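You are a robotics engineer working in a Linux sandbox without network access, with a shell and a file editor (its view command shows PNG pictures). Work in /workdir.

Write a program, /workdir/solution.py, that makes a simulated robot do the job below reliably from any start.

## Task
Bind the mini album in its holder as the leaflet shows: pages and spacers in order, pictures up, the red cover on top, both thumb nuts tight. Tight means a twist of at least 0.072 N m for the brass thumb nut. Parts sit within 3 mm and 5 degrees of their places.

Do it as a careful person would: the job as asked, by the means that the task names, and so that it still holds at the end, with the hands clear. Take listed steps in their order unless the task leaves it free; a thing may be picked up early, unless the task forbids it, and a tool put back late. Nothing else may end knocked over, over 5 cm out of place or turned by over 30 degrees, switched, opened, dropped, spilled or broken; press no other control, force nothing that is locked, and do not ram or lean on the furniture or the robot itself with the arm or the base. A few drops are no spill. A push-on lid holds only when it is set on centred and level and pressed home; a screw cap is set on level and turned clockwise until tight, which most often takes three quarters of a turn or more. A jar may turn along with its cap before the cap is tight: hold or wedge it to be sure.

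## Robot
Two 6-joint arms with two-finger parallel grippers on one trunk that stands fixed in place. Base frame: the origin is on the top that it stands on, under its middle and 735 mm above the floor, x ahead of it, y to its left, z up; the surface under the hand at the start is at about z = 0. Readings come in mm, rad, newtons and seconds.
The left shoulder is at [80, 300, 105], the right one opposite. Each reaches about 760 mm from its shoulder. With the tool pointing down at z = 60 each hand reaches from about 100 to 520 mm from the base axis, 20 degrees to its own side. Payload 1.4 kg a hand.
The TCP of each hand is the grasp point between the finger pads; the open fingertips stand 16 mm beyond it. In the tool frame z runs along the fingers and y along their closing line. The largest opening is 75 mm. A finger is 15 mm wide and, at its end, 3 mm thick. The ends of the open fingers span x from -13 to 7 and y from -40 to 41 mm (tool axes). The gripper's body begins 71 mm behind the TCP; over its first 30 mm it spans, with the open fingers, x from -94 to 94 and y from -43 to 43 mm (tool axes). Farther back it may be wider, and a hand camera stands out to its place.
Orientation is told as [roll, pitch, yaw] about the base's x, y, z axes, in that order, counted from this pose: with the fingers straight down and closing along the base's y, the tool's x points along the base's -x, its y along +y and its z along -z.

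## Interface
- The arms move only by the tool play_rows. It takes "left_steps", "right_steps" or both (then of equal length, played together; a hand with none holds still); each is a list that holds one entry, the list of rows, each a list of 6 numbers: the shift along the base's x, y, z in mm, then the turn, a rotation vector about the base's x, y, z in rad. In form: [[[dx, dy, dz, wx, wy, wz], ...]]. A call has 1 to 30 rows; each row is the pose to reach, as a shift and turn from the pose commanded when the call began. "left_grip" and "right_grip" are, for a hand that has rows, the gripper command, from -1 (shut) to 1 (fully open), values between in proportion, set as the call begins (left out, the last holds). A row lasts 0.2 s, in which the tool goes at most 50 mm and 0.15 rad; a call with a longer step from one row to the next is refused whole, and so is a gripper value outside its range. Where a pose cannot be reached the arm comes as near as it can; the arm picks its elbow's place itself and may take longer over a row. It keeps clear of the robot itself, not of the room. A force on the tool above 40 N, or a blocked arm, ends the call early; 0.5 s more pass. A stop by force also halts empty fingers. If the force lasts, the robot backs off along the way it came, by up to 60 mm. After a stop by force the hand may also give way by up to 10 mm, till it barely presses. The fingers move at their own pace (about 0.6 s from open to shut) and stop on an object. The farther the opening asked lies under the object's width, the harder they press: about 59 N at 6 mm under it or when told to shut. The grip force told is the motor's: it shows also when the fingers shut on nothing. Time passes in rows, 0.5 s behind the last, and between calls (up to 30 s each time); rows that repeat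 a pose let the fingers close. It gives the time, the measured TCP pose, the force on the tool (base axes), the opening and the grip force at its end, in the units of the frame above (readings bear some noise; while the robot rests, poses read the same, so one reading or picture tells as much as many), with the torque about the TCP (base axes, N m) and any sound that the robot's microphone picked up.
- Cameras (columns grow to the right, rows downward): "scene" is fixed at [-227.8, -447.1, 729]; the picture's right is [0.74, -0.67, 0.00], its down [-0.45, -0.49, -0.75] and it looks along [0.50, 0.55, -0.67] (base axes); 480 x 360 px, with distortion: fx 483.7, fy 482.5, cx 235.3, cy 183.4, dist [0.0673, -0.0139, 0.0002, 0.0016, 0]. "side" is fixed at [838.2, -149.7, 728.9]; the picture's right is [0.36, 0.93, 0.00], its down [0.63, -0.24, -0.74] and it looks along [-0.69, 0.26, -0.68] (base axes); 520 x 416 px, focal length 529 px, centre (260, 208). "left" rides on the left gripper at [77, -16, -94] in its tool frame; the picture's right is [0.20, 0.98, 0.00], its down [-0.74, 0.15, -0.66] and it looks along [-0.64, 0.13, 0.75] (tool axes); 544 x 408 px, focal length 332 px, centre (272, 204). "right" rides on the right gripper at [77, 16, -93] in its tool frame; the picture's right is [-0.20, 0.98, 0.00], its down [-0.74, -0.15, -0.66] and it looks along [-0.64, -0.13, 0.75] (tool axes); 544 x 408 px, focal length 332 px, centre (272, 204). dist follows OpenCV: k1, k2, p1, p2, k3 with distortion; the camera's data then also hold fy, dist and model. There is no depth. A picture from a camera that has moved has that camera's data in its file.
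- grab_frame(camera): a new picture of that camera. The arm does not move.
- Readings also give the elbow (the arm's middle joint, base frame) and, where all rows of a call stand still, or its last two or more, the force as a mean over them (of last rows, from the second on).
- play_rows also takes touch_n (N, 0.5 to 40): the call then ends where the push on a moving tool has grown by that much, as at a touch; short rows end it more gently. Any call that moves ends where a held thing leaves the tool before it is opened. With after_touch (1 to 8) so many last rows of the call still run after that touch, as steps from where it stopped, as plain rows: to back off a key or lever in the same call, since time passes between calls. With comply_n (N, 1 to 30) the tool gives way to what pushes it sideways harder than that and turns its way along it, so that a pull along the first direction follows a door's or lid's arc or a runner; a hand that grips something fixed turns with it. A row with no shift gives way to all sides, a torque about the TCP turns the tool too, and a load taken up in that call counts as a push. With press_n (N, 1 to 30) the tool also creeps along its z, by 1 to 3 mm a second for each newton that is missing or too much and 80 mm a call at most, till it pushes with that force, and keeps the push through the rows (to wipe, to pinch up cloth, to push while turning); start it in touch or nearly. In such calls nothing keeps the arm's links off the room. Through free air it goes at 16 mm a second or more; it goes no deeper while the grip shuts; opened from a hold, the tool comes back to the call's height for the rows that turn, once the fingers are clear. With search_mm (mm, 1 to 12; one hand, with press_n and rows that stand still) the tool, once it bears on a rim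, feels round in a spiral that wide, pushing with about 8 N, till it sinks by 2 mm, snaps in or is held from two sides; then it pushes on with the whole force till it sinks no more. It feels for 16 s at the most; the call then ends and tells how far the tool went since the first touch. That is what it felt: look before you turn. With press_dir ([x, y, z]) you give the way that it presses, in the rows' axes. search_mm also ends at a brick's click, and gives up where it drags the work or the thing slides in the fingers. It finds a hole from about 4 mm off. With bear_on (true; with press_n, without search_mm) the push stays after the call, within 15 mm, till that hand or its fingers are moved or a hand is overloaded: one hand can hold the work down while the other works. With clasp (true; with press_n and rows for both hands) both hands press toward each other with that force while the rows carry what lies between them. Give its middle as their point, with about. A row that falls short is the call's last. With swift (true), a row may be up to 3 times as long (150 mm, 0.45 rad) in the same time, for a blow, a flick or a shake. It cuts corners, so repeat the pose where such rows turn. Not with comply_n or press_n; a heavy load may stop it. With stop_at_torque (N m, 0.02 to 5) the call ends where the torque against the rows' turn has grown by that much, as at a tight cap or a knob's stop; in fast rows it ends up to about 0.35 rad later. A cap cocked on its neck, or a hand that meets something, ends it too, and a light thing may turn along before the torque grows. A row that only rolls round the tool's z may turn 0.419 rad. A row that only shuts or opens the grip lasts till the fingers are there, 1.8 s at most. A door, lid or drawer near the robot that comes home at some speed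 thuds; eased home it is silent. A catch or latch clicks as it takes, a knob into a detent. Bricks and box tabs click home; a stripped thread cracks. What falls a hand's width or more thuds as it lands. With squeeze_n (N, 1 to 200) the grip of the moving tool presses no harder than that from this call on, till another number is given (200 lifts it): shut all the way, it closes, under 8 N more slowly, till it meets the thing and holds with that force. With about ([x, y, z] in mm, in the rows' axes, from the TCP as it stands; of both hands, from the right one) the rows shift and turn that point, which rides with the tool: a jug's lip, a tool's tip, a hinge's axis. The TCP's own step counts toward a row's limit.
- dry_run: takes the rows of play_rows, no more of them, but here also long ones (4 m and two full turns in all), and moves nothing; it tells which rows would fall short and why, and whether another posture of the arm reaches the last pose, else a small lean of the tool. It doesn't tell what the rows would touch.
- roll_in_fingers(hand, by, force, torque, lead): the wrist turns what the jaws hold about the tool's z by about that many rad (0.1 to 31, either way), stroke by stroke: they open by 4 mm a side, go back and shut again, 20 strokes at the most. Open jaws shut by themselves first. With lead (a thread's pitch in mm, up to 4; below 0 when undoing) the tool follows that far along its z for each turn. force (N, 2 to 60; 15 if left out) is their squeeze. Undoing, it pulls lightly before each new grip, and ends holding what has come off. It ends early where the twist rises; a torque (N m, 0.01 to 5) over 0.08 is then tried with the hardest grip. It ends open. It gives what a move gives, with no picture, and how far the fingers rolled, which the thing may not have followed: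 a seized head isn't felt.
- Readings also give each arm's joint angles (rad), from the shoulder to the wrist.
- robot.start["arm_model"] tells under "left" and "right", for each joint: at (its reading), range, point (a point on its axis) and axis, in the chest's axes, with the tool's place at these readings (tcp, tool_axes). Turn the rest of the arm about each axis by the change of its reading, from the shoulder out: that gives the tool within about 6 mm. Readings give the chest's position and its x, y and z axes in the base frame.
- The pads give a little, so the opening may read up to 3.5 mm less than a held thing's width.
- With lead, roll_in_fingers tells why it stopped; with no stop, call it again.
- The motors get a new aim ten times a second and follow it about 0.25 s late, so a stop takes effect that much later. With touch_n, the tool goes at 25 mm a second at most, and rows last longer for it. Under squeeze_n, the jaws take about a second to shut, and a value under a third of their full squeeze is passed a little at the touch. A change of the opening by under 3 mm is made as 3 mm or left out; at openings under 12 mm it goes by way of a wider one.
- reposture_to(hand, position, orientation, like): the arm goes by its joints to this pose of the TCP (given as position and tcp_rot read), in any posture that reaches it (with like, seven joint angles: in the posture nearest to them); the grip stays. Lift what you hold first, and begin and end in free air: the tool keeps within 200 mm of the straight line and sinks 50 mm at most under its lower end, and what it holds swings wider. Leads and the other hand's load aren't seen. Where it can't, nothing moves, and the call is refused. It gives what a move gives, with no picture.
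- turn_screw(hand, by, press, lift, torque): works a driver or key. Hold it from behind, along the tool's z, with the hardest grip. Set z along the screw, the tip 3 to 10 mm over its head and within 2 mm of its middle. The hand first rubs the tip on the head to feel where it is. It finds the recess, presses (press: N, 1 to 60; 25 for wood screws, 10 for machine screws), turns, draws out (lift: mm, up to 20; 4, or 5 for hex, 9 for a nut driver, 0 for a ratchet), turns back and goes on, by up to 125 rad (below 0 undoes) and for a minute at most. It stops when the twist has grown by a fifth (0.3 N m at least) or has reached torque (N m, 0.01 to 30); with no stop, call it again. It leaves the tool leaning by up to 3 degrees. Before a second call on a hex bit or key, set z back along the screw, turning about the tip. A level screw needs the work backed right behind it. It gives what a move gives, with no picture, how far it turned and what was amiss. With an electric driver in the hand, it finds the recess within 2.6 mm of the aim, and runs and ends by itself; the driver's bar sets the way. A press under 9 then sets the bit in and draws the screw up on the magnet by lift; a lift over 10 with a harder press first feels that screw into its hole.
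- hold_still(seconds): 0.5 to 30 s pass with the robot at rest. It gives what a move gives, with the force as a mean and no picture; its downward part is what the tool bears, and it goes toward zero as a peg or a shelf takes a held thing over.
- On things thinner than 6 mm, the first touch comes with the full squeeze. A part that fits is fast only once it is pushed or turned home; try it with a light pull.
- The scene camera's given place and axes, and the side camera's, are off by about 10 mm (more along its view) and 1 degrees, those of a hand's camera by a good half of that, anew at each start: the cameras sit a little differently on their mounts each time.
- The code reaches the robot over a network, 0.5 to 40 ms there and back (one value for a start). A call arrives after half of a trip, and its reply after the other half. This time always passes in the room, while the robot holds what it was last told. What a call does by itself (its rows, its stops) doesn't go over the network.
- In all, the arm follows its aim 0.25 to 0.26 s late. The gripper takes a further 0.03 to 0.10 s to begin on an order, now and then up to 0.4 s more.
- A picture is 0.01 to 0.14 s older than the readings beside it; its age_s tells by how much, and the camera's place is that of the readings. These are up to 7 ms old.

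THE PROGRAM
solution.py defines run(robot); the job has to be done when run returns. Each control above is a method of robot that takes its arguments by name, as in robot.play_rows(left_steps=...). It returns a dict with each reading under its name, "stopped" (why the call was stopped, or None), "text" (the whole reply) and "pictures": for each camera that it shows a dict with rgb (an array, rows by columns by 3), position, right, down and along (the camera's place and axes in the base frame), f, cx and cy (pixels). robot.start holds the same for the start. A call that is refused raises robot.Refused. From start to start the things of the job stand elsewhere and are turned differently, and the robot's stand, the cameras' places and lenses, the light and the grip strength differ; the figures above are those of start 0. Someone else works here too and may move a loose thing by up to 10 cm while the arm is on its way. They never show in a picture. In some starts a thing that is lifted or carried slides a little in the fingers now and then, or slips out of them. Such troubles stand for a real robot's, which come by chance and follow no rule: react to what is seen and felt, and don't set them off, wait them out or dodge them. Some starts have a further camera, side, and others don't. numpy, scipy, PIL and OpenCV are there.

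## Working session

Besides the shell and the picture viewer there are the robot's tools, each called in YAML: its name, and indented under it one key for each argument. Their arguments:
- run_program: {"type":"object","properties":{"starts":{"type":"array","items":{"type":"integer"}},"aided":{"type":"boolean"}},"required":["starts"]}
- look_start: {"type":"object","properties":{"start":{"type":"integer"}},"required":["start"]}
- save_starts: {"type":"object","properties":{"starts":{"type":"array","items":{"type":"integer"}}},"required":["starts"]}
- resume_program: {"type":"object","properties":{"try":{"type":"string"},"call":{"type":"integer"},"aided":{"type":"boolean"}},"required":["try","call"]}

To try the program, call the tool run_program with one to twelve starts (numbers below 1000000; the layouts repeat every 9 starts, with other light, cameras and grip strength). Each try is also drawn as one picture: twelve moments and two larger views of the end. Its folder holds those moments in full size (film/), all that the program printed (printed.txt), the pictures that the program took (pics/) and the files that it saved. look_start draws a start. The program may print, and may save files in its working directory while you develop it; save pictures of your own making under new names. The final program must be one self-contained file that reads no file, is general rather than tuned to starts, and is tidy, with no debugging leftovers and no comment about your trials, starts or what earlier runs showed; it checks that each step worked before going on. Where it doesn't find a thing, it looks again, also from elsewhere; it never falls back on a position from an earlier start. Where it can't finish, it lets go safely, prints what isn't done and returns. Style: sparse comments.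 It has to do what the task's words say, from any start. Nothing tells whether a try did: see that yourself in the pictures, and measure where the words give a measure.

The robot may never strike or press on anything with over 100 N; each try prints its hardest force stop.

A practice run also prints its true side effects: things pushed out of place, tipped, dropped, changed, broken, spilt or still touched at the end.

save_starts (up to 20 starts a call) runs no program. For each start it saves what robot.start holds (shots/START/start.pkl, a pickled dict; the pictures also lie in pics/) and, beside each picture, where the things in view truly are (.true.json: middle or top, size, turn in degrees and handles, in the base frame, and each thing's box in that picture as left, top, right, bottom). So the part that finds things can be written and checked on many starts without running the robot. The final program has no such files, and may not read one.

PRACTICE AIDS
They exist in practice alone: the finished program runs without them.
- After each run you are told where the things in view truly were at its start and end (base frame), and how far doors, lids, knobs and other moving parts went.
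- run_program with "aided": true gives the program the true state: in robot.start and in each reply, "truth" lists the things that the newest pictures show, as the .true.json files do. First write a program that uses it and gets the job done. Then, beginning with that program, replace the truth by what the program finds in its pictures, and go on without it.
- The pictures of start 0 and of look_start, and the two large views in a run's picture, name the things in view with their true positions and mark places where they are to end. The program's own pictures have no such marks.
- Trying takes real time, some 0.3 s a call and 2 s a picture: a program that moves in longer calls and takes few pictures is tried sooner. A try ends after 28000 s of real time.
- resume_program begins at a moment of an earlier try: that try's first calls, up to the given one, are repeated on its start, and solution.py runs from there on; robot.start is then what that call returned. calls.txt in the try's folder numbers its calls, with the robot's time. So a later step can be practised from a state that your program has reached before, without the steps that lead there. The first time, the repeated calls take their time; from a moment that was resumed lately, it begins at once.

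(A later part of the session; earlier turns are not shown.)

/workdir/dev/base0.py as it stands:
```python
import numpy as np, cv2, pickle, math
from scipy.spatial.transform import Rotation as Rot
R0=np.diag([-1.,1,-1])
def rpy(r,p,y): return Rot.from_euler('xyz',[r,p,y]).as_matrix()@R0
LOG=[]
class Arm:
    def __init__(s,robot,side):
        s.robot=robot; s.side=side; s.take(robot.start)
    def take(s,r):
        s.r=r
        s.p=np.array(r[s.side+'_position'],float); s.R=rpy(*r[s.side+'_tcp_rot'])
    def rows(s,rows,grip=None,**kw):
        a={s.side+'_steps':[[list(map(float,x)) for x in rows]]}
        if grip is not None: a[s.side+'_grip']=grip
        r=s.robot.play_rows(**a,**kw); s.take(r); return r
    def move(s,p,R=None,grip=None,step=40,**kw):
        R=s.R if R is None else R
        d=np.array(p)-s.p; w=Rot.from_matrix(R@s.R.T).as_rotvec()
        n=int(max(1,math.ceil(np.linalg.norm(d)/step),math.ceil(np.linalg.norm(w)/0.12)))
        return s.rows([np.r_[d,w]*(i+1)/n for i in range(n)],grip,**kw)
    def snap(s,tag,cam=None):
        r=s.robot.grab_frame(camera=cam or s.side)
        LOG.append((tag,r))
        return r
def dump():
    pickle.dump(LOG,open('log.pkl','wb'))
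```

View /workdir/tmp/a.png

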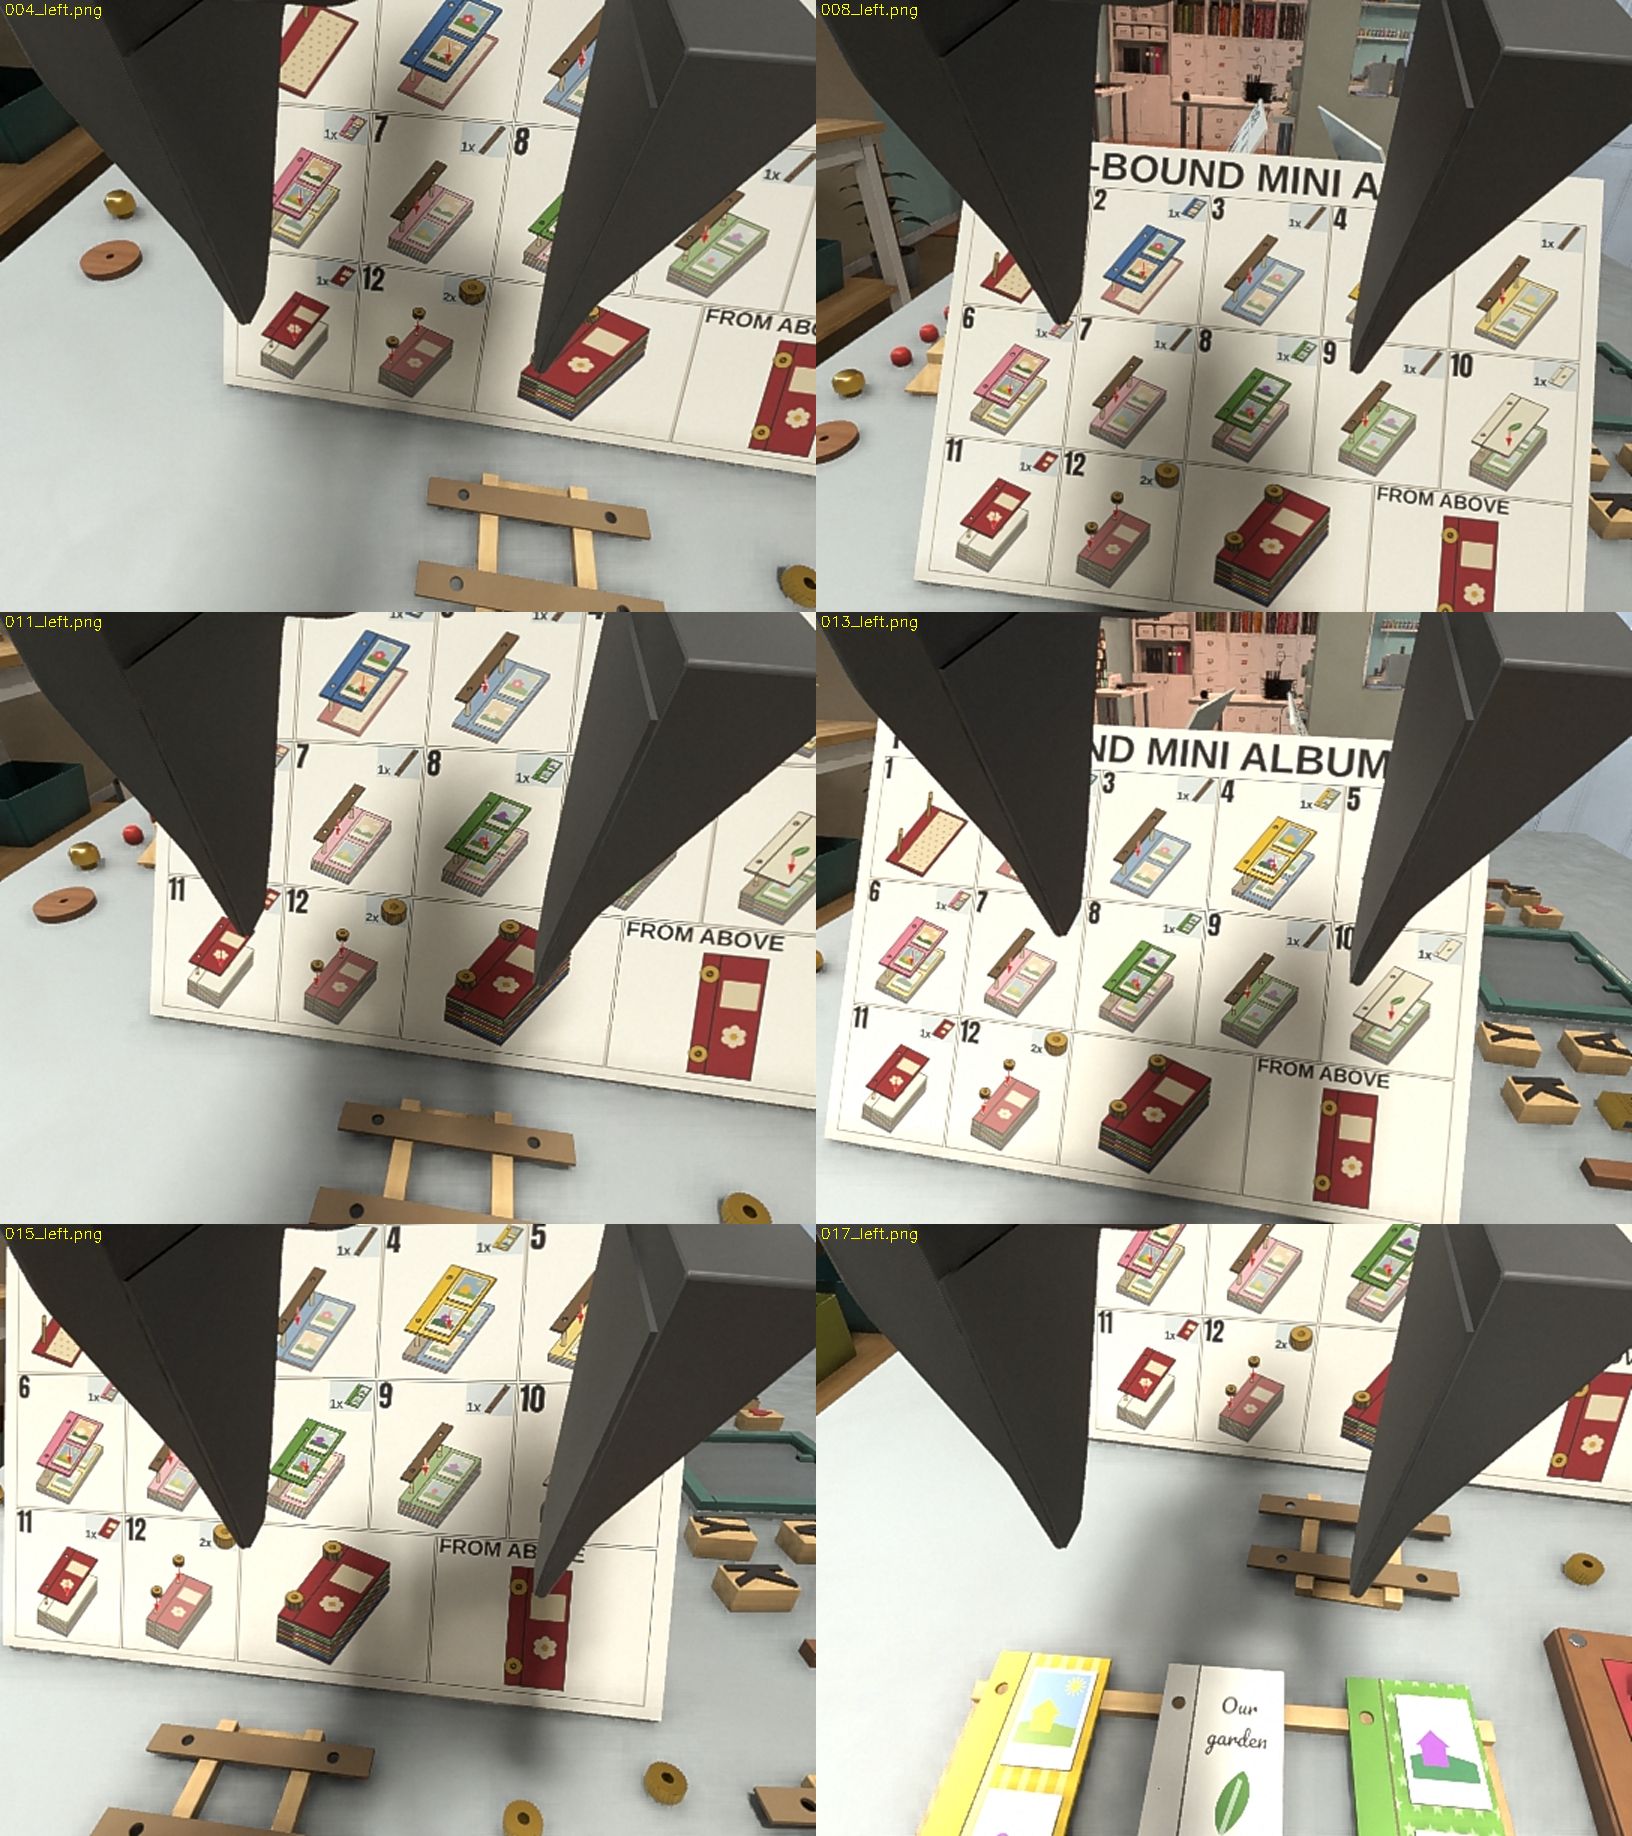

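View /workdir/tmp/b.png

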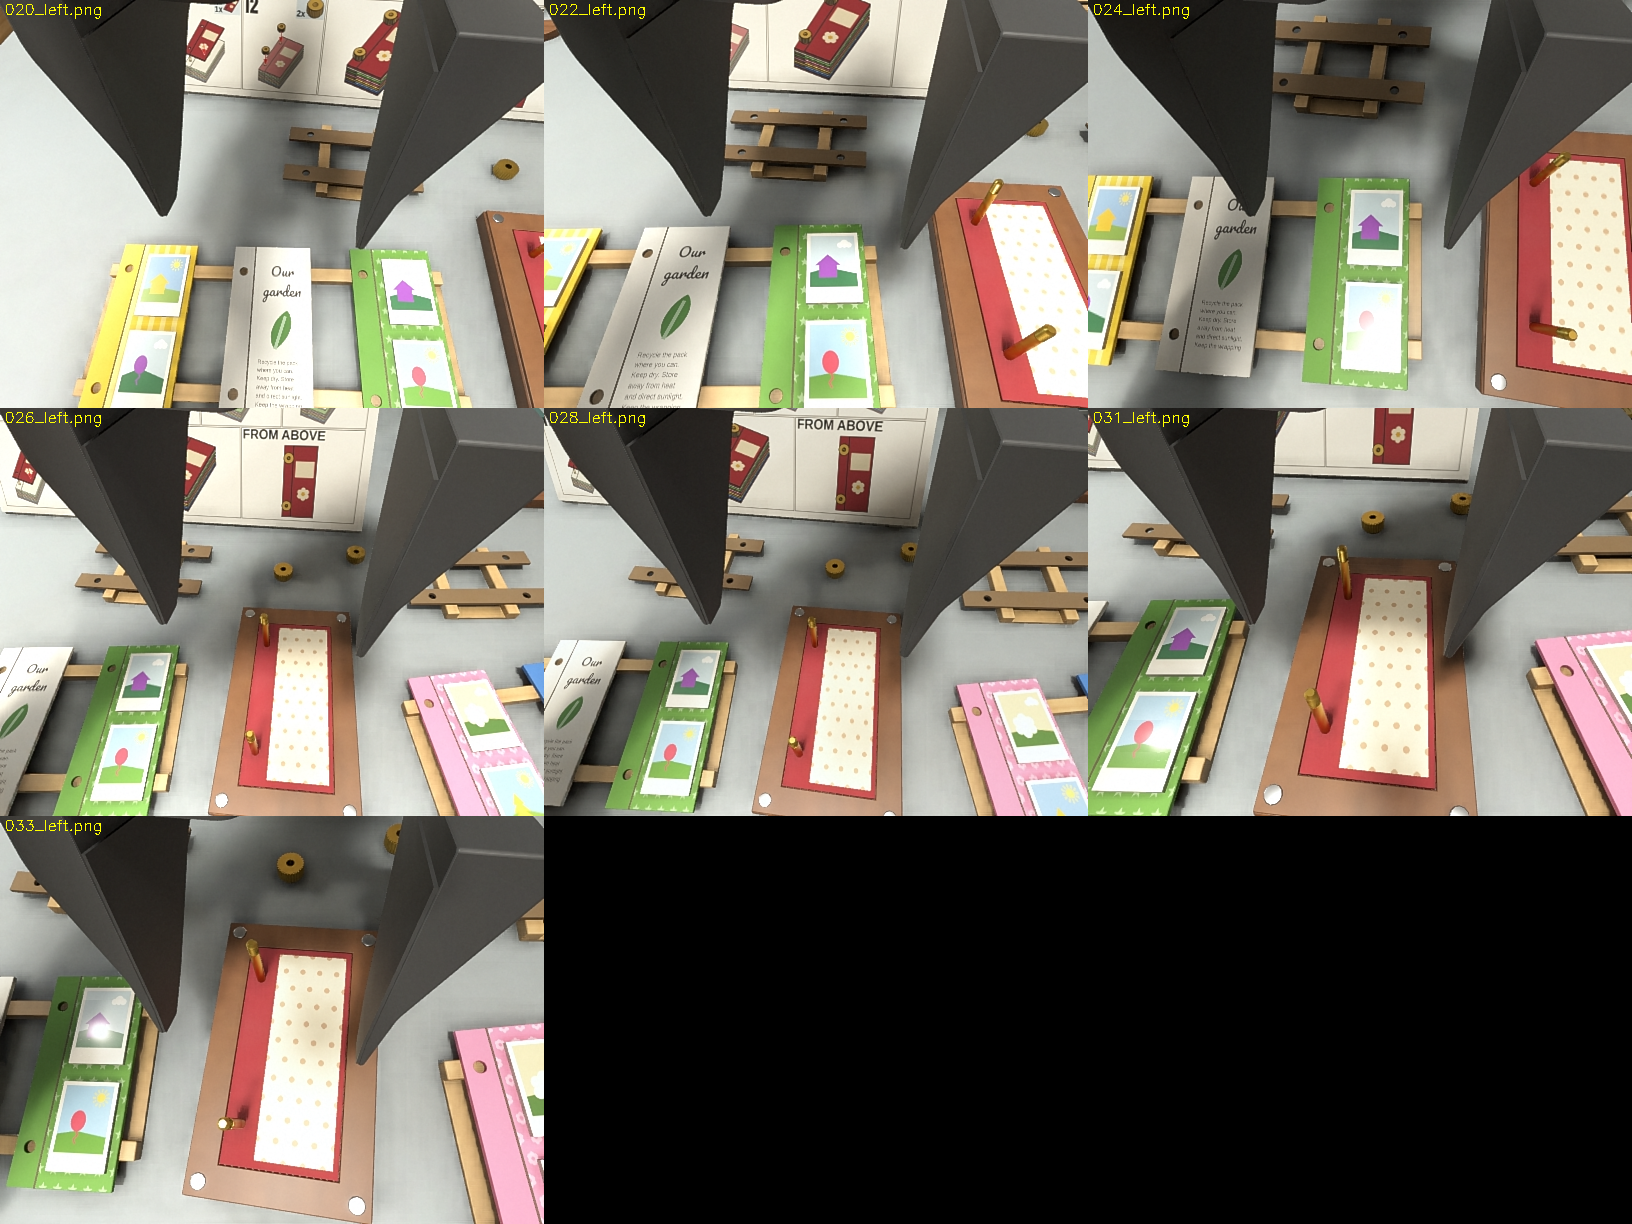

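```bash
cd /workdir; python3 - <<'E'
import pickle,cv2,numpy as np
L=pickle.load(open('runs/003_start0/log.pkl','rb'))
seen=set()
for t,r in L:
    for o in r['truth']:
        if o['name'] not in seen and ('back' in o['name'] or 'hold' in o['name'] or 'rest' in o['name'] or 'post' in o['name']): seen.add(o['name']); print(o)
print({k:v for k,v in L[-1][1]['pictures']['left'].items() if k!='rgb'})
a=cv2.imread('runs/003_start0/pics/033_left.png')[::-1,::-1]
b=cv2.imread('runs/003_start0/pics/022_left.png')[::-1,::-1]
c=cv2.imread('runs/003_start0/pics/031_left.png')[::-1,::-1]
def z(im,x,y,w=100,h=100,s=5): return cv2.resize(im[y:y+h,x:x+w],None,fx=s,fy=s,interpolation=cv2.INTER_CUBIC)
cv2.imwrite('tmp/a.png',np.vstack([np.hstack([z(a,215,95),z(a,180,285),z(b,400,170)]),np.hstack([z(b,440,290),z(c,180,260),z(a,240,10)])]))
E
```

```text
{'name': 'spacer rest', 'centre': [367.0, 233.0, 5.0], 'size': [80.0, 60.0, 9.0], 'yaw': -1.0, 'tilt': 0, 'foot_top_z': [0.0, 9.0]}
{'name': 'album back cover', 'centre': [242.0, 85.0, 36.0], 'size': [58.0, 120.0, 43.0], 'yaw': -90.0, 'tilt': 0, 'foot_top_z': [14.0, 57.0]}
{'name': 'page rest', 'centre': [210.0, 289.0, 5.0], 'size': [250.0, 90.0, 9.0], 'yaw': -85.0, 'tilt': 0, 'foot_top_z': [0.0, 9.0]}
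{'position': array([205.5,  74.6, 196. ]), 'right': array([-0.2006,  0.9761,  0.0831]), 'down': array([0.9404, 0.1681, 0.2958]), 'along': array([ 0.2747,  0.1374, -0.9517]), 'f': 331.9, 'cx': 272.0, 'cy': 204.0, 'age_s': 0.053}
```

View /workdir/tmp/a.png

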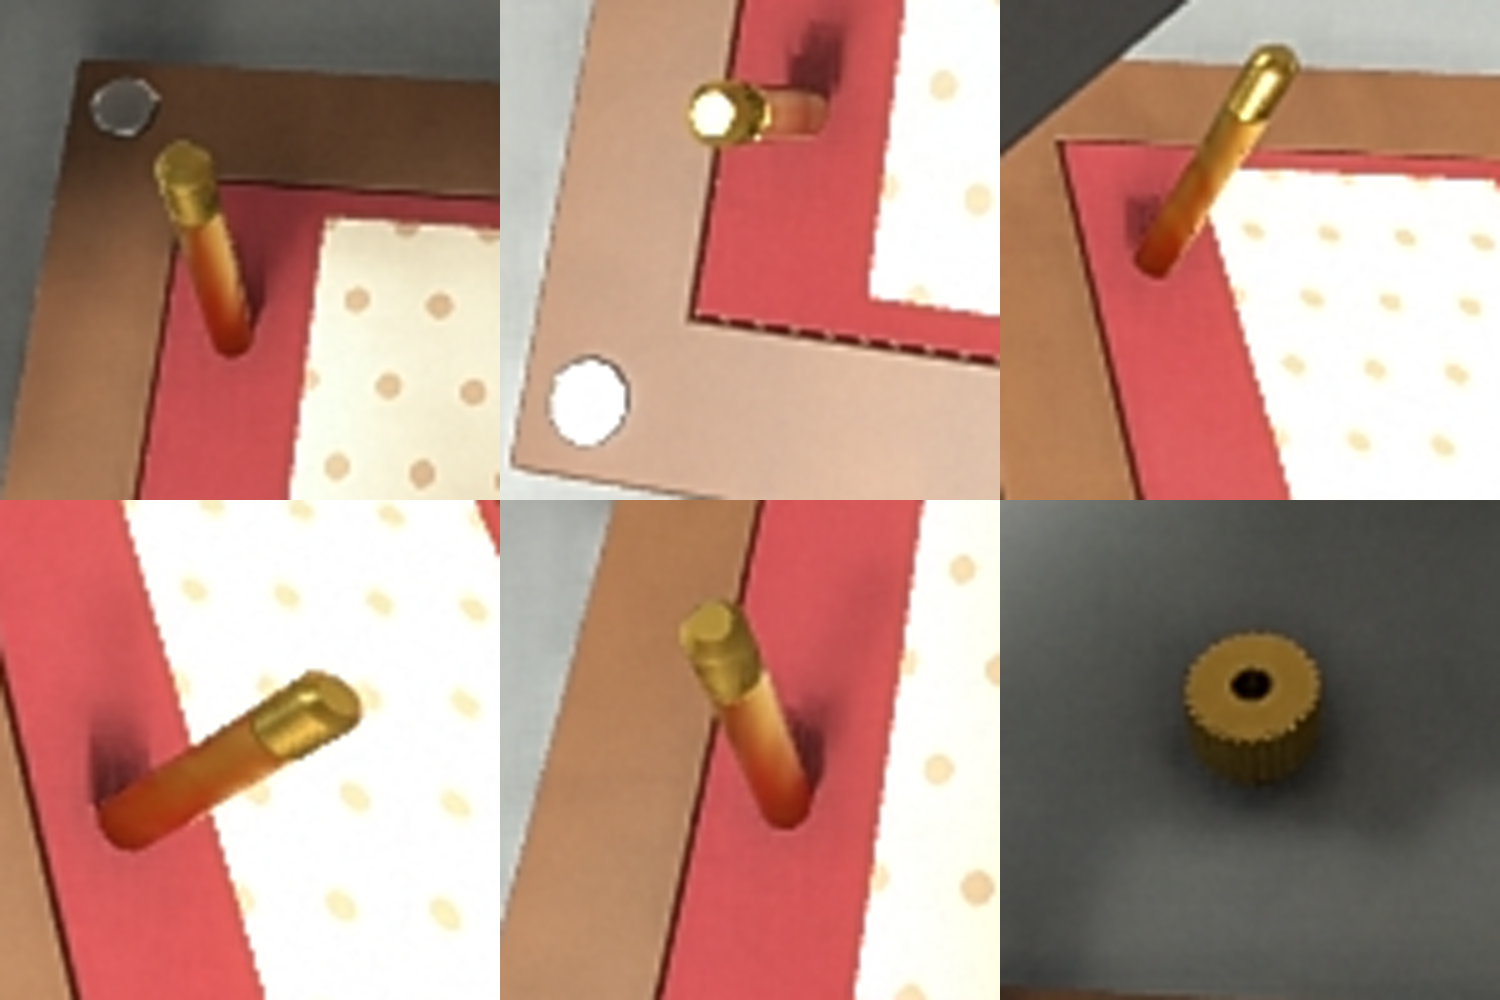

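```bash
cd /workdir; cat dev/base0.py > solution.py; cat >> solution.py <<'E'
def run(robot):
    L=Arm(robot,'left')
    pickle.dump(robot.start,open('start.pkl','wb'))
    def rec(tag,row,r): LOG.append((tag,row,{k:v for k,v in r.items() if k not in('pictures','truth')}))
    def rows(tag,rs,**kw):
        r=L.rows(rs,**kw); rec(tag,rs,r); return r
    rows('go',[[-40*(i+1),-50*(i+1),-8*(i+1),0,0,0] for i in range(4)])
    for t in (0.5,1,2,5):
        r=robot.hold_still(seconds=t); rec('hold',t,r)
    for ax in range(6):
        st=1.0 if ax<3 else 0.005
        for sg,n in ((1,10),(-1,20),(1,10)):
            for i in range(n):
                v=[0]*6; v[ax]=sg*st
                rows('ax%d'%ax,[v])
    for t in (0.5,1,2,5):
        r=robot.hold_still(seconds=t); rec('hold',t,r)
    dump()
E
```

```text
(no output)
```

run_program:
  starts: [0]

```text
start 0: the program crashed; ended at 0 s after 1 calls; force stops 0; side effects: none; picture: runs/004_start0/film.png
truly, at the start (base frame, mm): blue album page middle [227.0, -127.0, 12.0], turned -79.0 degrees; chipboard spacer middle [344.0, 234.0, 11.0], turned -1.0 degrees; yellow album page middle [203.0, 377.0, 12.0], turned -85.0 degrees; chipboard spacer middle [346.0, -73.0, 11.0], turned 4.0 degrees; pink album page middle [210.0, -41.0, 12.0], turned -79.0 degrees; chipboard spacer middle [390.0, 233.0, 11.0], turned -1.0 degrees; green album page middle [218.0, 202.0, 12.0], turned -85.0 degrees; chipboard spacer middle [392.0, -70.0, 11.0], turned 4.0 degrees; white title page middle [210.0, 289.0, 11.0], turned -85.0 degrees; album front cover middle [244.0, -214.0, 11.0], turned -79.0 degrees; brass thumb nut middle [369.0, 99.0, 6.0], turned -97.0 degrees; brass thumb nut middle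 [396.0, 29.0, 6.0], turned -103.0 degrees; spacer rest middle [367.0, 233.0, 5.0], turned -1.0 degrees; album leaflet middle [538.0, 226.0, 133.0], turned -92.0 degrees; letter t type block middle [549.0, -223.0, 12.0], turned 3.0 degrees; wood furniture strip middle [492.0, -155.0, 6.0], turned 90.0 degrees
truly, at the end (base frame, mm): blue album page middle [227.0, -127.0, 12.0], turned -79.0 degrees; chipboard spacer middle [344.0, 234.0, 11.0], turned -1.0 degrees; yellow album page middle [203.0, 377.0, 12.0], turned -85.0 degrees; chipboard spacer middle [346.0, -73.0, 11.0], turned 4.0 degrees; pink album page middle [210.0, -41.0, 12.0], turned -79.0 degrees; chipboard spacer middle [390.0, 233.0, 11.0], turned -1.0 degrees; green album page middle [218.0, 202.0, 12.0], turned -85.0 degrees; chipboard spacer middle [392.0, -70.0, 11.0], turned 4.0 degrees; white title page middle [210.0, 289.0, 11.0], turned -85.0 degrees; album front cover middle [244.0, -214.0, 11.0], turned -79.0 degrees; brass thumb nut middle [369.0, 99.0, 6.0], turned -97.0 degrees; brass thumb nut middle [396.0, 29.0, 6.0], turned -103.0 degrees; spacer rest middle [367.0, 233.0, 5.0], turned -1.0 degrees; album leaflet middle [538.0, 226.0, 133.0], turned -92.0 degrees; letter t type block middle [549.0, -223.0, 12.0], turned 3.0 degrees; wood furniture strip middle [492.0, -155.0, 6.0], turned 90.0 degrees
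Traceback (most recent call last):
  File "solution.py", line 33, in run
    rows('go',[[-40*(i+1),-50*(i+1),-8*(i+1),0,0,0] for i in range(4)])
    ~~~~^^^^^^^^^^^^^^^^^^^^^^^^^^^^^^^^^^^^^^^^^^^^^^^^^^^^^^^^^^^^^^^
  File "solution.py", line 32, in rows
    r=L.rows(rs,**kw); rec(tag,rs,r); return r
  File "solution.py", line 15, in rows
    r=s.robot.play_rows(**a,**kw); s.take(r); return r
Refused: row 1 steps farther than a row can; nothing moved
```

```bash
cd /workdir; sed -i 's/\[\[-40\*(i+1),-50\*(i+1),-8\*(i+1),0,0,0\] for i in range(4)\]/[[-20*(i+1),-25*(i+1),-4*(i+1),0,0,0] for i in range(8)]/' solution.py
```

```text
(no output)
```

run_program:
  starts: [0]
  aided: true

```text
start 0: the program ran to its end; ended at 199 s after 249 calls; force stops 0; side effects: none; picture: runs/005_start0/film.png
truly, at the start (base frame, mm): blue album page middle [227.0, -127.0, 12.0], turned -79.0 degrees; chipboard spacer middle [344.0, 234.0, 11.0], turned -1.0 degrees; yellow album page middle [203.0, 377.0, 12.0], turned -85.0 degrees; chipboard spacer middle [346.0, -73.0, 11.0], turned 4.0 degrees; pink album page middle [210.0, -41.0, 12.0], turned -79.0 degrees; chipboard spacer middle [390.0, 233.0, 11.0], turned -1.0 degrees; green album page middle [218.0, 202.0, 12.0], turned -85.0 degrees; chipboard spacer middle [392.0, -70.0, 11.0], turned 4.0 degrees; white title page middle [210.0, 289.0, 11.0], turned -85.0 degrees; album front cover middle [244.0, -214.0, 11.0], turned -79.0 degrees; brass thumb nut middle [369.0, 99.0, 6.0], turned -97.0 degrees; brass thumb nut middle [396.0, 29.0, 6.0], turned -103.0 degrees; spacer rest middle [367.0, 233.0, 5.0], turned -1.0 degrees; album leaflet middle [538.0, 226.0, 133.0], turned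 -92.0 degrees; letter t type block middle [549.0, -223.0, 12.0], turned 3.0 degrees; wood furniture strip middle [492.0, -155.0, 6.0], turned 90.0 degrees
truly, at the end (base frame, mm): blue album page middle [227.0, -127.0, 12.0], turned -79.0 degrees; chipboard spacer middle [344.0, 234.0, 11.0], turned -1.0 degrees; yellow album page middle [203.0, 377.0, 12.0], turned -85.0 degrees; chipboard spacer middle [346.0, -73.0, 11.0], turned 4.0 degrees; pink album page middle [210.0, -41.0, 12.0], turned -79.0 degrees; chipboard spacer middle [390.0, 233.0, 11.0], turned -1.0 degrees; green album page middle [218.0, 202.0, 12.0], turned -85.0 degrees; chipboard spacer middle [392.0, -70.0, 11.0], turned 4.0 degrees; white title page middle [210.0, 289.0, 11.0], turned -85.0 degrees; album front cover middle [244.0, -214.0, 11.0], turned -79.0 degrees; brass thumb nut middle [369.0, 99.0, 6.0], turned -97.0 degrees; brass thumb nut middle [396.0, 29.0, 6.0], turned -103.0 degrees; album back cover middle [242.0, 85.0, 36.0], turned -90.0 degrees; spacer rest middle [367.0, 233.0, 5.0], turned -1.0 degrees; letter t type block middle [549.0, -223.0, 12.0], turned 3.0 degrees; wood furniture strip middle [492.0, -155.0, 6.0], turned 90.0 degrees
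```

```bash
cd /workdir; python3 -c "import matplotlib; print(matplotlib.__version__)"; python3 - <<'E'
import pickle,numpy as np
L=pickle.load(open('runs/005_start0/log.pkl','rb'))
c=np.zeros(6)
for i,(t,row,r) in enumerate(L):
    if t.startswith('ax'): c+=row[0]
    if i<5 or i>=len(L)-4 or (t in('ax0','ax1','ax2','ax5') and i%2==0): print(t,c.round(3)[int(t[2])] if t.startswith('ax') else '',r['left_position'],r['left_tcp_rot'],r['left_joint angles'],r['left_ft_force'])
E
```

```text
go  [237.5, 94.1, 82.2] [-0.014, 0.026, -0.023] [0.737, 0.141, 0.0, 1.848, 1.161, 1.543, 0.712] [1.9, -2.7, 0.8]
hold  [237.3, 92.6, 81.7] [-0.014, 0.024, -0.003] [0.738, 0.141, 0.0, 1.852, 1.157, 1.543, 0.735] [2.6, -0.9, 1.4]
hold  [237.2, 92.7, 81.6] [-0.014, 0.024, -0.003] [0.738, 0.141, 0.0, 1.852, 1.157, 1.543, 0.735] [2.5, -1.8, 0.4]
hold  [237.1, 92.8, 81.6] [-0.014, 0.024, -0.003] [0.738, 0.141, 0.0, 1.852, 1.157, 1.543, 0.735] [2.1, -1.6, 0.2]
hold  [236.9, 93.0, 81.4] [-0.014, 0.024, -0.003] [0.738, 0.141, 0.0, 1.854, 1.157, 1.545, 0.735] [2.7, -2.9, 0.4]
ax0 2.0 [237.3, 93.5, 81.3] [-0.014, 0.026, 0.0] [0.735, 0.141, 0.0, 1.854, 1.157, 1.545, 0.735] [1.3, 0.0, 0.1]
ax0 4.0 [237.6, 93.7, 81.3] [-0.014, 0.026, 0.0] [0.735, 0.141, 0.0, 1.854, 1.157, 1.545, 0.735] [0.1, -0.8, 0.6]
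ax0 6.0 [238.0, 94.1, 81.1] [-0.012, 0.026, 0.002] [0.733, 0.141, 0.0, 1.854, 1.157, 1.545, 0.735] [-2.2, 1.9, -1.6]
ax0 8.0 [240.1, 93.9, 82.6] [-0.016, 0.023, 0.005] [0.728, 0.141, 0.0, 1.848, 1.157, 1.545, 0.733] [-3.0, 1.4, -1.4]
ax0 10.0 [243.4, 93.4, 84.4] [-0.023, 0.016, 0.007] [0.723, 0.143, 0.0, 1.838, 1.157, 1.545, 0.73] [-2.3, 2.4, -1.7]
ax0 8.0 [243.3, 93.0, 84.6] [-0.023, 0.014, 0.007] [0.724, 0.141, 0.0, 1.838, 1.157, 1.545, 0.731] [-1.4, 1.5, -0.6]
ax0 6.0 [242.6, 92.5, 84.4] [-0.023, 0.014, 0.003] [0.728, 0.141, 0.0, 1.838, 1.157, 1.545, 0.731] [-0.6, -0.2, 0.1]
ax0 4.0 [242.5, 92.3, 84.4] [-0.023, 0.014, 0.003] [0.728, 0.141, 0.0, 1.838, 1.157, 1.545, 0.731] [-0.1, -0.8, 0.6]
ax0 2.0 [241.4, 92.6, 83.6] [-0.021, 0.016, 0.003] [0.728, 0.141, 0.0, 1.841, 1.157, 1.545, 0.731] [2.2, -1.0, 0.4]
ax0 0.0 [239.5, 93.4, 82.4] [-0.017, 0.021, 0.002] [0.731, 0.141, 0.0, 1.848, 1.157, 1.545, 0.733] [1.7, -1.1, 1.6]
ax0 -2.0 [238.1, 92.7, 82.3] [-0.016, 0.023, 0.002] [0.737, 0.14, 0.0, 1.85, 1.157, 1.545, 0.738] [2.4, -1.7, 1.5]
ax0 -4.0 [235.1, 93.6, 81.4] [-0.013, 0.027, 0.002] [0.74, 0.134, 0.0, 1.861, 1.157, 1.545, 0.744] [2.4, -1.5, 0.7]
ax0 -6.0 [233.1, 93.9, 81.1] [-0.01, 0.028, 0.003] [0.745, 0.131, 0.0, 1.866, 1.157, 1.545, 0.747] [2.8, -2.0, 0.5]
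ax0 -8.0 [231.6, 93.0, 81.2] [-0.01, 0.028, 0.002] [0.75, 0.129, 0.0, 1.868, 1.157, 1.545, 0.752] [3.6, -2.3, 1.2]
ax0 -10.0 [228.9, 93.8, 81.1] [-0.01, 0.028, 0.002] [0.754, 0.12, 0.0, 1.876, 1.157, 1.545, 0.756] [3.7, -1.3, 1.0]
ax0 -8.0 [229.0, 94.0, 81.0] [-0.009, 0.028, 0.002] [0.754, 0.12, 0.0, 1.878, 1.157, 1.545, 0.756] [1.1, -0.3, 0.1]
ax0 -6.0 [229.6, 94.3, 81.1] [-0.009, 0.03, 0.005] [0.75, 0.122, 0.0, 1.878, 1.157, 1.545, 0.756] [0.1, -0.2, -0.3]
ax0 -4.0 [229.7, 94.4, 81.1] [-0.009, 0.028, 0.005] [0.75, 0.122, 0.0, 1.878, 1.157, 1.545, 0.756] [-0.3, 0.1, -1.1]
ax0 -2.0 [230.3, 94.9, 80.9] [-0.009, 0.028, 0.007] [0.749, 0.122, 0.0, 1.876, 1.157, 1.545, 0.754] [-1.3, 1.3, -1.5]
ax0 0.0 [231.7, 96.1, 81.0] [-0.009, 0.028, 0.009] [0.742, 0.122, 0.0, 1.876, 1.157, 1.545, 0.752] [-1.3, 0.0, -1.2]
ax1 2.0 [232.0, 96.2, 81.1] [-0.01, 0.028, 0.009] [0.742, 0.122, 0.0, 1.876, 1.157, 1.545, 0.75] [-1.2, 0.8, 0.9]
ax1 4.0 [234.1, 98.5, 81.1] [-0.01, 0.028, 0.009] [0.73, 0.122, 0.0, 1.876, 1.157, 1.545, 0.738] [0.1, -0.7, 0.2]
ax1 6.0 [234.3, 98.7, 81.1] [-0.011, 0.026, 0.009] [0.73, 0.122, 0.0, 1.876, 1.157, 1.545, 0.737] [-0.6, -1.4, 0.1]
ax1 8.0 [235.2, 99.8, 81.1] [-0.011, 0.026, 0.009] [0.724, 0.12, 0.0, 1.876, 1.157, 1.545, 0.733] [0.3, -1.2, 0.2]
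ax1 10.0 [236.8, 100.7, 81.0] [-0.012, 0.024, 0.009] [0.719, 0.12, 0.0, 1.878, 1.154, 1.545, 0.728] [2.1, -2.9, 0.2]
ax1 8.0 [236.8, 100.5, 80.9] [-0.012, 0.024, 0.007] [0.719, 0.12, 0.0, 1.878, 1.154, 1.545, 0.728] [0.4, -1.7, -0.2]
ax1 6.0 [236.4, 100.0, 81.0] [-0.012, 0.024, 0.005] [0.723, 0.12, 0.0, 1.876, 1.154, 1.545, 0.728] [-0.5, -0.8, -0.6]
ax1 4.0 [236.0, 99.6, 81.1] [-0.012, 0.024, 0.004] [0.724, 0.12, 0.0, 1.876, 1.154, 1.545, 0.728] [0.3, -0.6, 0.1]
ax1 2.0 [235.7, 99.4, 81.0] [-0.012, 0.024, 0.004] [0.724, 0.122, 0.0, 1.876, 1.154, 1.545, 0.728] [-1.5, 1.1, -1.3]
ax1 0.0 [235.9, 97.9, 81.8] [-0.016, 0.021, 0.002] [0.73, 0.122, 0.0, 1.873, 1.154, 1.545, 0.731] [-1.9, 2.7, -1.4]
ax1 -2.0 [235.6, 97.4, 81.9] [-0.016, 0.021, 0.002] [0.731, 0.122, 0.0, 1.871, 1.154, 1.545, 0.733] [-1.7, 2.2, -1.7]
ax1 -4.0 [235.7, 94.0, 83.6] [-0.021, 0.016, 0.002] [0.738, 0.122, 0.0, 1.864, 1.154, 1.545, 0.74] [-2.0, 2.7, -0.8]
ax1 -6.0 [236.4, 92.2, 83.8] [-0.021, 0.016, 0.004] [0.742, 0.127, 0.0, 1.859, 1.154, 1.545, 0.744] [-2.5, 1.8, -1.3]
ax1 -8.0 [235.6, 90.2, 83.1] [-0.021, 0.016, 0.004] [0.749, 0.133, 0.0, 1.855, 1.152, 1.545, 0.75] [-1.9, 3.4, -2.0]
ax1 -10.0 [234.8, 88.3, 82.4] [-0.019, 0.018, 0.002] [0.754, 0.136, 0.0, 1.852, 1.152, 1.545, 0.757] [-1.3, 3.5, -0.4]
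ax1 -8.0 [235.0, 88.4, 82.5] [-0.019, 0.018, 0.002] [0.754, 0.136, 0.0, 1.852, 1.154, 1.545, 0.756] [-2.1, 2.9, -1.7]
ax1 -6.0 [235.5, 88.9, 82.6] [-0.019, 0.018, 0.004] [0.752, 0.136, 0.0, 1.852, 1.154, 1.545, 0.756] [-1.5, 1.4, -1.1]
ax1 -4.0 [235.8, 89.1, 82.7] [-0.019, 0.017, 0.005] [0.75, 0.136, 0.0, 1.852, 1.154, 1.545, 0.756] [-1.1, 1.0, -0.8]
ax1 -2.0 [236.1, 89.4, 83.2] [-0.02, 0.016, 0.007] [0.749, 0.136, 0.0, 1.852, 1.154, 1.545, 0.756] [0.0, -1.5, 0.5]
ax1 0.0 [237.5, 90.9, 83.1] [-0.02, 0.016, 0.009] [0.742, 0.136, 0.0, 1.852, 1.154, 1.546, 0.752] [2.0, -2.6, 1.4]
ax2 2.0 [237.4, 91.4, 82.9] [-0.02, 0.017, 0.009] [0.742, 0.136, 0.0, 1.852, 1.155, 1.546, 0.749] [0.6, 0.0, -0.7]
ax2 4.0 [237.2, 91.6, 83.0] [-0.018, 0.017, 0.009] [0.74, 0.136, 0.0, 1.852, 1.157, 1.546, 0.749] [0.0, -0.4, -1.2]
ax2 6.0 [235.9, 92.8, 83.4] [-0.012, 0.022, 0.009] [0.74, 0.136, 0.0, 1.85, 1.164, 1.546, 0.749] [0.1, -0.9, -1.5]
ax2 8.0 [234.9, 94.1, 84.2] [-0.007, 0.03, 0.009] [0.74, 0.136, 0.0, 1.848, 1.173, 1.546, 0.749] [-1.7, 0.7, -2.0]
ax2 10.0 [235.1, 93.8, 84.9] [-0.007, 0.028, 0.009] [0.74, 0.134, 0.0, 1.847, 1.176, 1.546, 0.749] [-0.6, 0.1, -0.9]
ax2 8.0 [235.1, 93.8, 85.5] [-0.007, 0.028, 0.009] [0.74, 0.134, 0.0, 1.843, 1.178, 1.546, 0.749] [-1.4, 0.1, -2.1]
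ax2 6.0 [235.3, 93.5, 85.5] [-0.009, 0.026, 0.008] [0.74, 0.134, 0.0, 1.845, 1.176, 1.546, 0.749] [1.1, -0.8, 0.1]
ax2 4.0 [235.5, 93.5, 85.4] [-0.009, 0.026, 0.008] [0.74, 0.134, 0.0, 1.845, 1.175, 1.546, 0.749] [-0.2, -0.9, 0.0]
ax2 2.0 [237.4, 92.3, 85.2] [-0.016, 0.021, 0.008] [0.74, 0.134, 0.0, 1.845, 1.166, 1.546, 0.749] [1.2, -1.6, 0.9]
ax2 0.0 [237.3, 92.3, 84.0] [-0.016, 0.019, 0.008] [0.74, 0.134, 0.0, 1.848, 1.161, 1.546, 0.749] [1.4, -1.6, 1.7]
ax2 -2.0 [237.4, 92.1, 83.2] [-0.018, 0.018, 0.009] [0.74, 0.134, 0.0, 1.852, 1.157, 1.546, 0.749] [1.6, -2.2, 1.0]
ax2 -4.0 [237.0, 92.6, 79.8] [-0.017, 0.017, 0.011] [0.74, 0.134, 0.0, 1.866, 1.143, 1.546, 0.749] [0.9, -2.9, 0.9]
ax2 -6.0 [236.6, 92.8, 77.3] [-0.017, 0.019, 0.01] [0.74, 0.134, 0.0, 1.876, 1.133, 1.546, 0.749] [1.9, -2.1, 1.0]
ax2 -8.0 [237.1, 91.8, 76.8] [-0.021, 0.014, 0.009] [0.74, 0.134, 0.0, 1.876, 1.127, 1.546, 0.749] [0.6, -0.7, 1.3]
ax2 -10.0 [237.0, 92.4, 74.9] [-0.019, 0.016, 0.01] [0.74, 0.134, 0.0, 1.885, 1.121, 1.546, 0.749] [0.1, -2.2, 1.5]
ax2 -8.0 [236.7, 92.6, 74.7] [-0.019, 0.016, 0.01] [0.74, 0.134, 0.0, 1.885, 1.121, 1.546, 0.749] [0.2, 0.0, 0.7]
ax2 -6.0 [236.5, 92.9, 74.9] [-0.017, 0.017, 0.009] [0.74, 0.134, 0.0, 1.885, 1.122, 1.546, 0.749] [-0.5, 0.1, -0.5]
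ax2 -4.0 [235.6, 94.1, 75.2] [-0.014, 0.021, 0.01] [0.74, 0.134, 0.0, 1.885, 1.127, 1.546, 0.749] [-0.4, 0.2, -1.2]
ax2 -2.0 [235.3, 94.1, 76.7] [-0.012, 0.023, 0.011] [0.74, 0.134, 0.0, 1.878, 1.136, 1.546, 0.749] [-1.1, 0.3, -0.9]
ax2 0.0 [234.5, 94.9, 77.3] [-0.009, 0.026, 0.011] [0.74, 0.134, 0.0, 1.878, 1.143, 1.546, 0.749] [-1.2, 0.5, -2.6]
ax5 0.01 [236.7, 96.1, 81.5] [-0.007, 0.0, 0.01] [0.742, 0.119, 0.0, 1.874, 1.145, 1.566, 0.752] [-2.7, 1.0, -0.5]
ax5 0.02 [236.9, 95.7, 81.5] [-0.007, 0.0, 0.014] [0.742, 0.119, 0.0, 1.874, 1.145, 1.566, 0.756] [-1.3, 1.4, -0.3]
ax5 0.03 [237.0, 95.5, 81.6] [-0.007, 0.0, 0.018] [0.742, 0.117, 0.0, 1.874, 1.143, 1.566, 0.761] [-0.6, 1.1, -0.3]
ax5 0.04 [237.1, 95.1, 81.6] [-0.009, 0.0, 0.026] [0.742, 0.117, 0.0, 1.874, 1.143, 1.566, 0.768] [-1.6, 0.6, -0.1]
ax5 0.05 [237.0, 94.7, 81.6] [-0.008, -0.002, 0.037] [0.742, 0.119, 0.0, 1.874, 1.143, 1.566, 0.778] [-1.3, 0.1, -0.7]
ax5 0.04 [237.0, 94.8, 81.7] [-0.009, 0.0, 0.038] [0.742, 0.119, 0.0, 1.874, 1.143, 1.566, 0.78] [0.0, 0.4, -0.1]
ax5 0.03 [237.0, 94.7, 81.7] [-0.009, 0.0, 0.037] [0.742, 0.119, 0.0, 1.873, 1.143, 1.566, 0.778] [-1.4, 0.8, -0.9]
ax5 0.02 [237.1, 94.9, 81.7] [-0.009, 0.0, 0.035] [0.742, 0.119, 0.0, 1.873, 1.143, 1.566, 0.777] [-1.3, 0.5, 0.0]
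ax5 0.01 [236.9, 95.0, 81.8] [-0.009, 0.0, 0.026] [0.742, 0.119, 0.0, 1.873, 1.143, 1.566, 0.768] [-1.7, 0.4, -0.2]
ax5 -0.0 [237.2, 95.3, 81.6] [-0.008, -0.002, 0.014] [0.742, 0.119, 0.0, 1.873, 1.143, 1.566, 0.756] [-1.2, 1.4, -1.1]
ax5 -0.01 [237.1, 95.6, 82.0] [-0.007, 0.0, 0.006] [0.742, 0.119, 0.0, 1.869, 1.147, 1.566, 0.747] [-2.0, 1.7, -0.9]
ax5 -0.02 [237.3, 95.6, 82.1] [-0.009, -0.002, -0.003] [0.744, 0.119, 0.0, 1.869, 1.147, 1.566, 0.74] [-2.1, 0.3, -0.2]
ax5 -0.03 [237.3, 95.9, 81.7] [-0.007, 0.0, -0.012] [0.744, 0.122, 0.0, 1.868, 1.147, 1.566, 0.731] [-3.5, 2.7, -1.4]
ax5 -0.04 [237.5, 95.9, 81.8] [-0.009, 0.0, -0.021] [0.744, 0.122, 0.0, 1.868, 1.147, 1.566, 0.723] [-1.8, 1.7, -0.3]
ax5 -0.05 [237.3, 95.8, 81.9] [-0.007, 0.0, -0.034] [0.745, 0.124, 0.0, 1.864, 1.148, 1.566, 0.712] [-1.8, 1.8, -1.7]
ax5 -0.04 [237.7, 96.0, 82.7] [-0.007, 0.0, -0.032] [0.744, 0.124, 0.0, 1.862, 1.15, 1.566, 0.712] [-2.7, 2.1, -0.2]
ax5 -0.03 [238.3, 96.2, 82.6] [-0.009, -0.002, -0.03] [0.742, 0.124, 0.0, 1.862, 1.148, 1.566, 0.714] [-1.9, 0.1, -0.3]
ax5 -0.02 [238.1, 95.9, 82.7] [-0.009, 0.0, -0.026] [0.744, 0.124, 0.0, 1.862, 1.15, 1.566, 0.716] [-1.9, 1.5, -1.7]
ax5 -0.01 [238.0, 95.1, 82.8] [-0.009, 0.0, -0.016] [0.744, 0.124, 0.0, 1.862, 1.148, 1.566, 0.726] [-2.4, 1.9, -0.3]
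ax5 0.0 [238.3, 94.8, 82.9] [-0.009, -0.002, -0.007] [0.742, 0.124, 0.0, 1.862, 1.148, 1.566, 0.735] [-0.1, 0.8, 0.4]
hold  [238.4, 94.8, 82.9] [-0.009, -0.002, -0.007] [0.742, 0.124, 0.0, 1.862, 1.148, 1.564, 0.737] [0.0, 0.0, 0.4]
hold  [238.4, 94.8, 82.9] [-0.009, -0.002, -0.007] [0.742, 0.124, 0.0, 1.862, 1.148, 1.564, 0.737] [-0.1, 0.8, 1.2]
hold  [238.4, 94.7, 83.0] [-0.009, -0.002, -0.007] [0.742, 0.124, 0.0, 1.862, 1.148, 1.564, 0.737] [-1.2, 0.8, -0.1]
hold  [238.4, 94.7, 83.0] [-0.009, -0.002, -0.005] [0.742, 0.124, 0.0, 1.861, 1.148, 1.564, 0.737] [-1.3, -0.6, 0.7]Traceback (most recent call last):
  File "<string>", line 1, in <module>
    import matplotlib; print(matplotlib.__version__)
    ^^^^^^^^^^^^^^^^^
ModuleNotFoundError: No module named 'matplotlib'
```

```bash
cd /workdir; cat > dev/kin.py <<'E'
import math
import numpy as np, cv2
from scipy.spatial.transform import Rotation as Rot
DOWN=np.diag([-1.,1,-1])
def rodr(w): return cv2.Rodrigues(np.asarray(w,float))[0]
def rvec(R): return Rot.from_matrix(R).as_rotvec()
def pose(p,R=np.eye(3)):
    T=np.eye(4);T[:3,:3]=R;T[:3,3]=p;return T
def inv(T): return pose(-T[:3,:3].T@T[:3,3],T[:3,:3].T)
def tool(p,yaw=0,pitch=0,roll=0): return pose(p,Rot.from_euler('xyz',[roll,pitch,yaw]).as_matrix()@DOWN)
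def diff(A,B): return np.r_[A[:3,3]-B[:3,3],rvec(A[:3,:3]@B[:3,:3].T)]
def shifted(T,d): return pose(T[:3,3]+d[:3],rodr(d[3:])@T[:3,:3])
class Chain:
    def __init__(s,start,side):
        m=start['arm_model'][side]; k=[i for i,a in enumerate(m['axis']) if any(a)]; s.k=k
        c=np.array(start['chest position'])
        s.at=np.array(m['at'])[k]; s.range=np.array(m['range'])[k]
        s.point=np.array(m['point'])[k]+c; s.axis=np.array(m['axis'])[k]; s.axis/=np.linalg.norm(s.axis,axis=1)[:,None]
        s.tcp=pose(m['tcp']+c,Rot.from_matrix(np.array(m['tool_axes']).T).as_matrix())
    def fk(s,q):
        T=np.eye(4);P=[];A=[]
        for a,p,d in zip(s.axis,s.point,q-s.at):
            P.append(T[:3,:3]@p+T[:3,3]);A.append(T[:3,:3]@a)
            R=rodr(a*d);T=T@pose(p-R@p,R)
        T=T@s.tcp;P=np.array(P);A=np.array(A)
        return T,np.c_[np.cross(A,T[:3,3]-P),A].T,P,A
    def ik(s,T,q=None):
        q=s.at.copy() if q is None else q.copy()
        W=np.array([1,1,1,200,200,200.])
        for i in range(80):
            C,J,_,_=s.fk(q);e=diff(T,C)*W
            if np.linalg.norm(e)<1e-3:break
            J=J*W[:,None];d=np.linalg.solve(J.T@J+np.eye(6)*4,J.T@e)
            q=q+d*min(1,0.3/np.abs(d).max())
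        return q,np.linalg.norm(e),np.minimum(q-s.range[:,0],s.range[:,1]-q)
E
python3 - <<'E'
import sys;sys.path.insert(0,'/workdir/dev')
from kin import *
import pickle
st=pickle.load(open('/workdir/shots/0/start.pkl','rb'))
np.set_printoptions(precision=2,suppress=True,linewidth=150)
L=Chain(st,'left');R=Chain(st,'right')
print(L.fk(np.array([0.737, 0.141, 1.848, 1.161, 1.543, 0.712]))[0])
def zmax(C,x,y,yaw,pitch):
    ok=[z for z in range(10,330,10) if (lambda r:r[1]<1 and r[2].min()>0.04)(C.ik(tool([x,y,z],yaw,pitch)))]
    return (min(ok),max(ok)) if ok else None
for x,y in [(160,390),(180,300),(230,300),(160,200),(240,85),(200,85),(300,300),(350,250),(430,250),(380,50),(300,150)]:
    print('L',x,y,[zmax(L,x,y,0,p) for p in (0,0.3,0.6)],[zmax(L,x,y,yw,0) for yw in(-1.57,1.57)])
for x,y in [(130,-200),(130,-120),(130,-30),(200,-120),(240,85),(200,85),(260,110),(350,-80),(460,-60),(380,50),(430,150)]:
    print('R',x,y,[zmax(R,x,y,0,p) for p in (0,0.3,0.6)],[zmax(R,x,y,yw,0) for yw in(-1.57,1.57)])
E
```

```text
[[ -1.     0.02  -0.02 237.61]
 [  0.03   1.    -0.01  93.68]
 [  0.02  -0.02  -1.    82.61]
 [  0.     0.     0.     1.  ]]
L 160 390 [(10, 150), (10, 120), (10, 90)] [(10, 110), (10, 140)]
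L 180 300 [(10, 140), (10, 110), (10, 80)] [(10, 120), (10, 120)]
L 230 300 [(10, 160), (10, 110), (10, 70)] [(10, 150), (10, 150)]
L 160 200 [(10, 150), (10, 120), (10, 90)] [(10, 150), None]
L 240 85 [(10, 160), (10, 110), (10, 50)] [(10, 160), None]
L 200 85 [(10, 160), (10, 120), (10, 80)] [(10, 160), None]
L 300 300 [(10, 160), (10, 100), (10, 30)] [(10, 160), (10, 160)]
L 350 250 [(10, 160), (10, 80), None] [(10, 160), (10, 160)]
L 430 250 [(10, 120), None, None] [(10, 140), (10, 150)]
L 380 50 [(10, 100), None, None] [(10, 110), None]
L 300 150 [(10, 160), (10, 90), (10, 10)] [(10, 160), (10, 170)]
R 130 -200 [(10, 140), (10, 120), (10, 90)] [None, (10, 140)]
R 130 -120 [(10, 160), (10, 140), (10, 110)] [None, (10, 160)]
R 130 -30 [(10, 160), (10, 140), (10, 110)] [None, (10, 160)]
R 200 -120 [(10, 170), (10, 120), (10, 80)] [None, (10, 170)]
R 240 85 [(10, 100), (10, 40), None] [None, (10, 80)]
R 200 85 [(10, 110), (10, 70), None] [None, (10, 90)]
R 260 110 [(10, 60), None, None] [None, (10, 40)]
R 350 -80 [(10, 130), (10, 40), None] [None, (10, 130)]
R 460 -60 [(10, 20), None, None] [None, (10, 40)]
R 380 50 [(10, 20), None, None] [None, (10, 10)]
R 430 150 [None, None, None] [None, None]
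```

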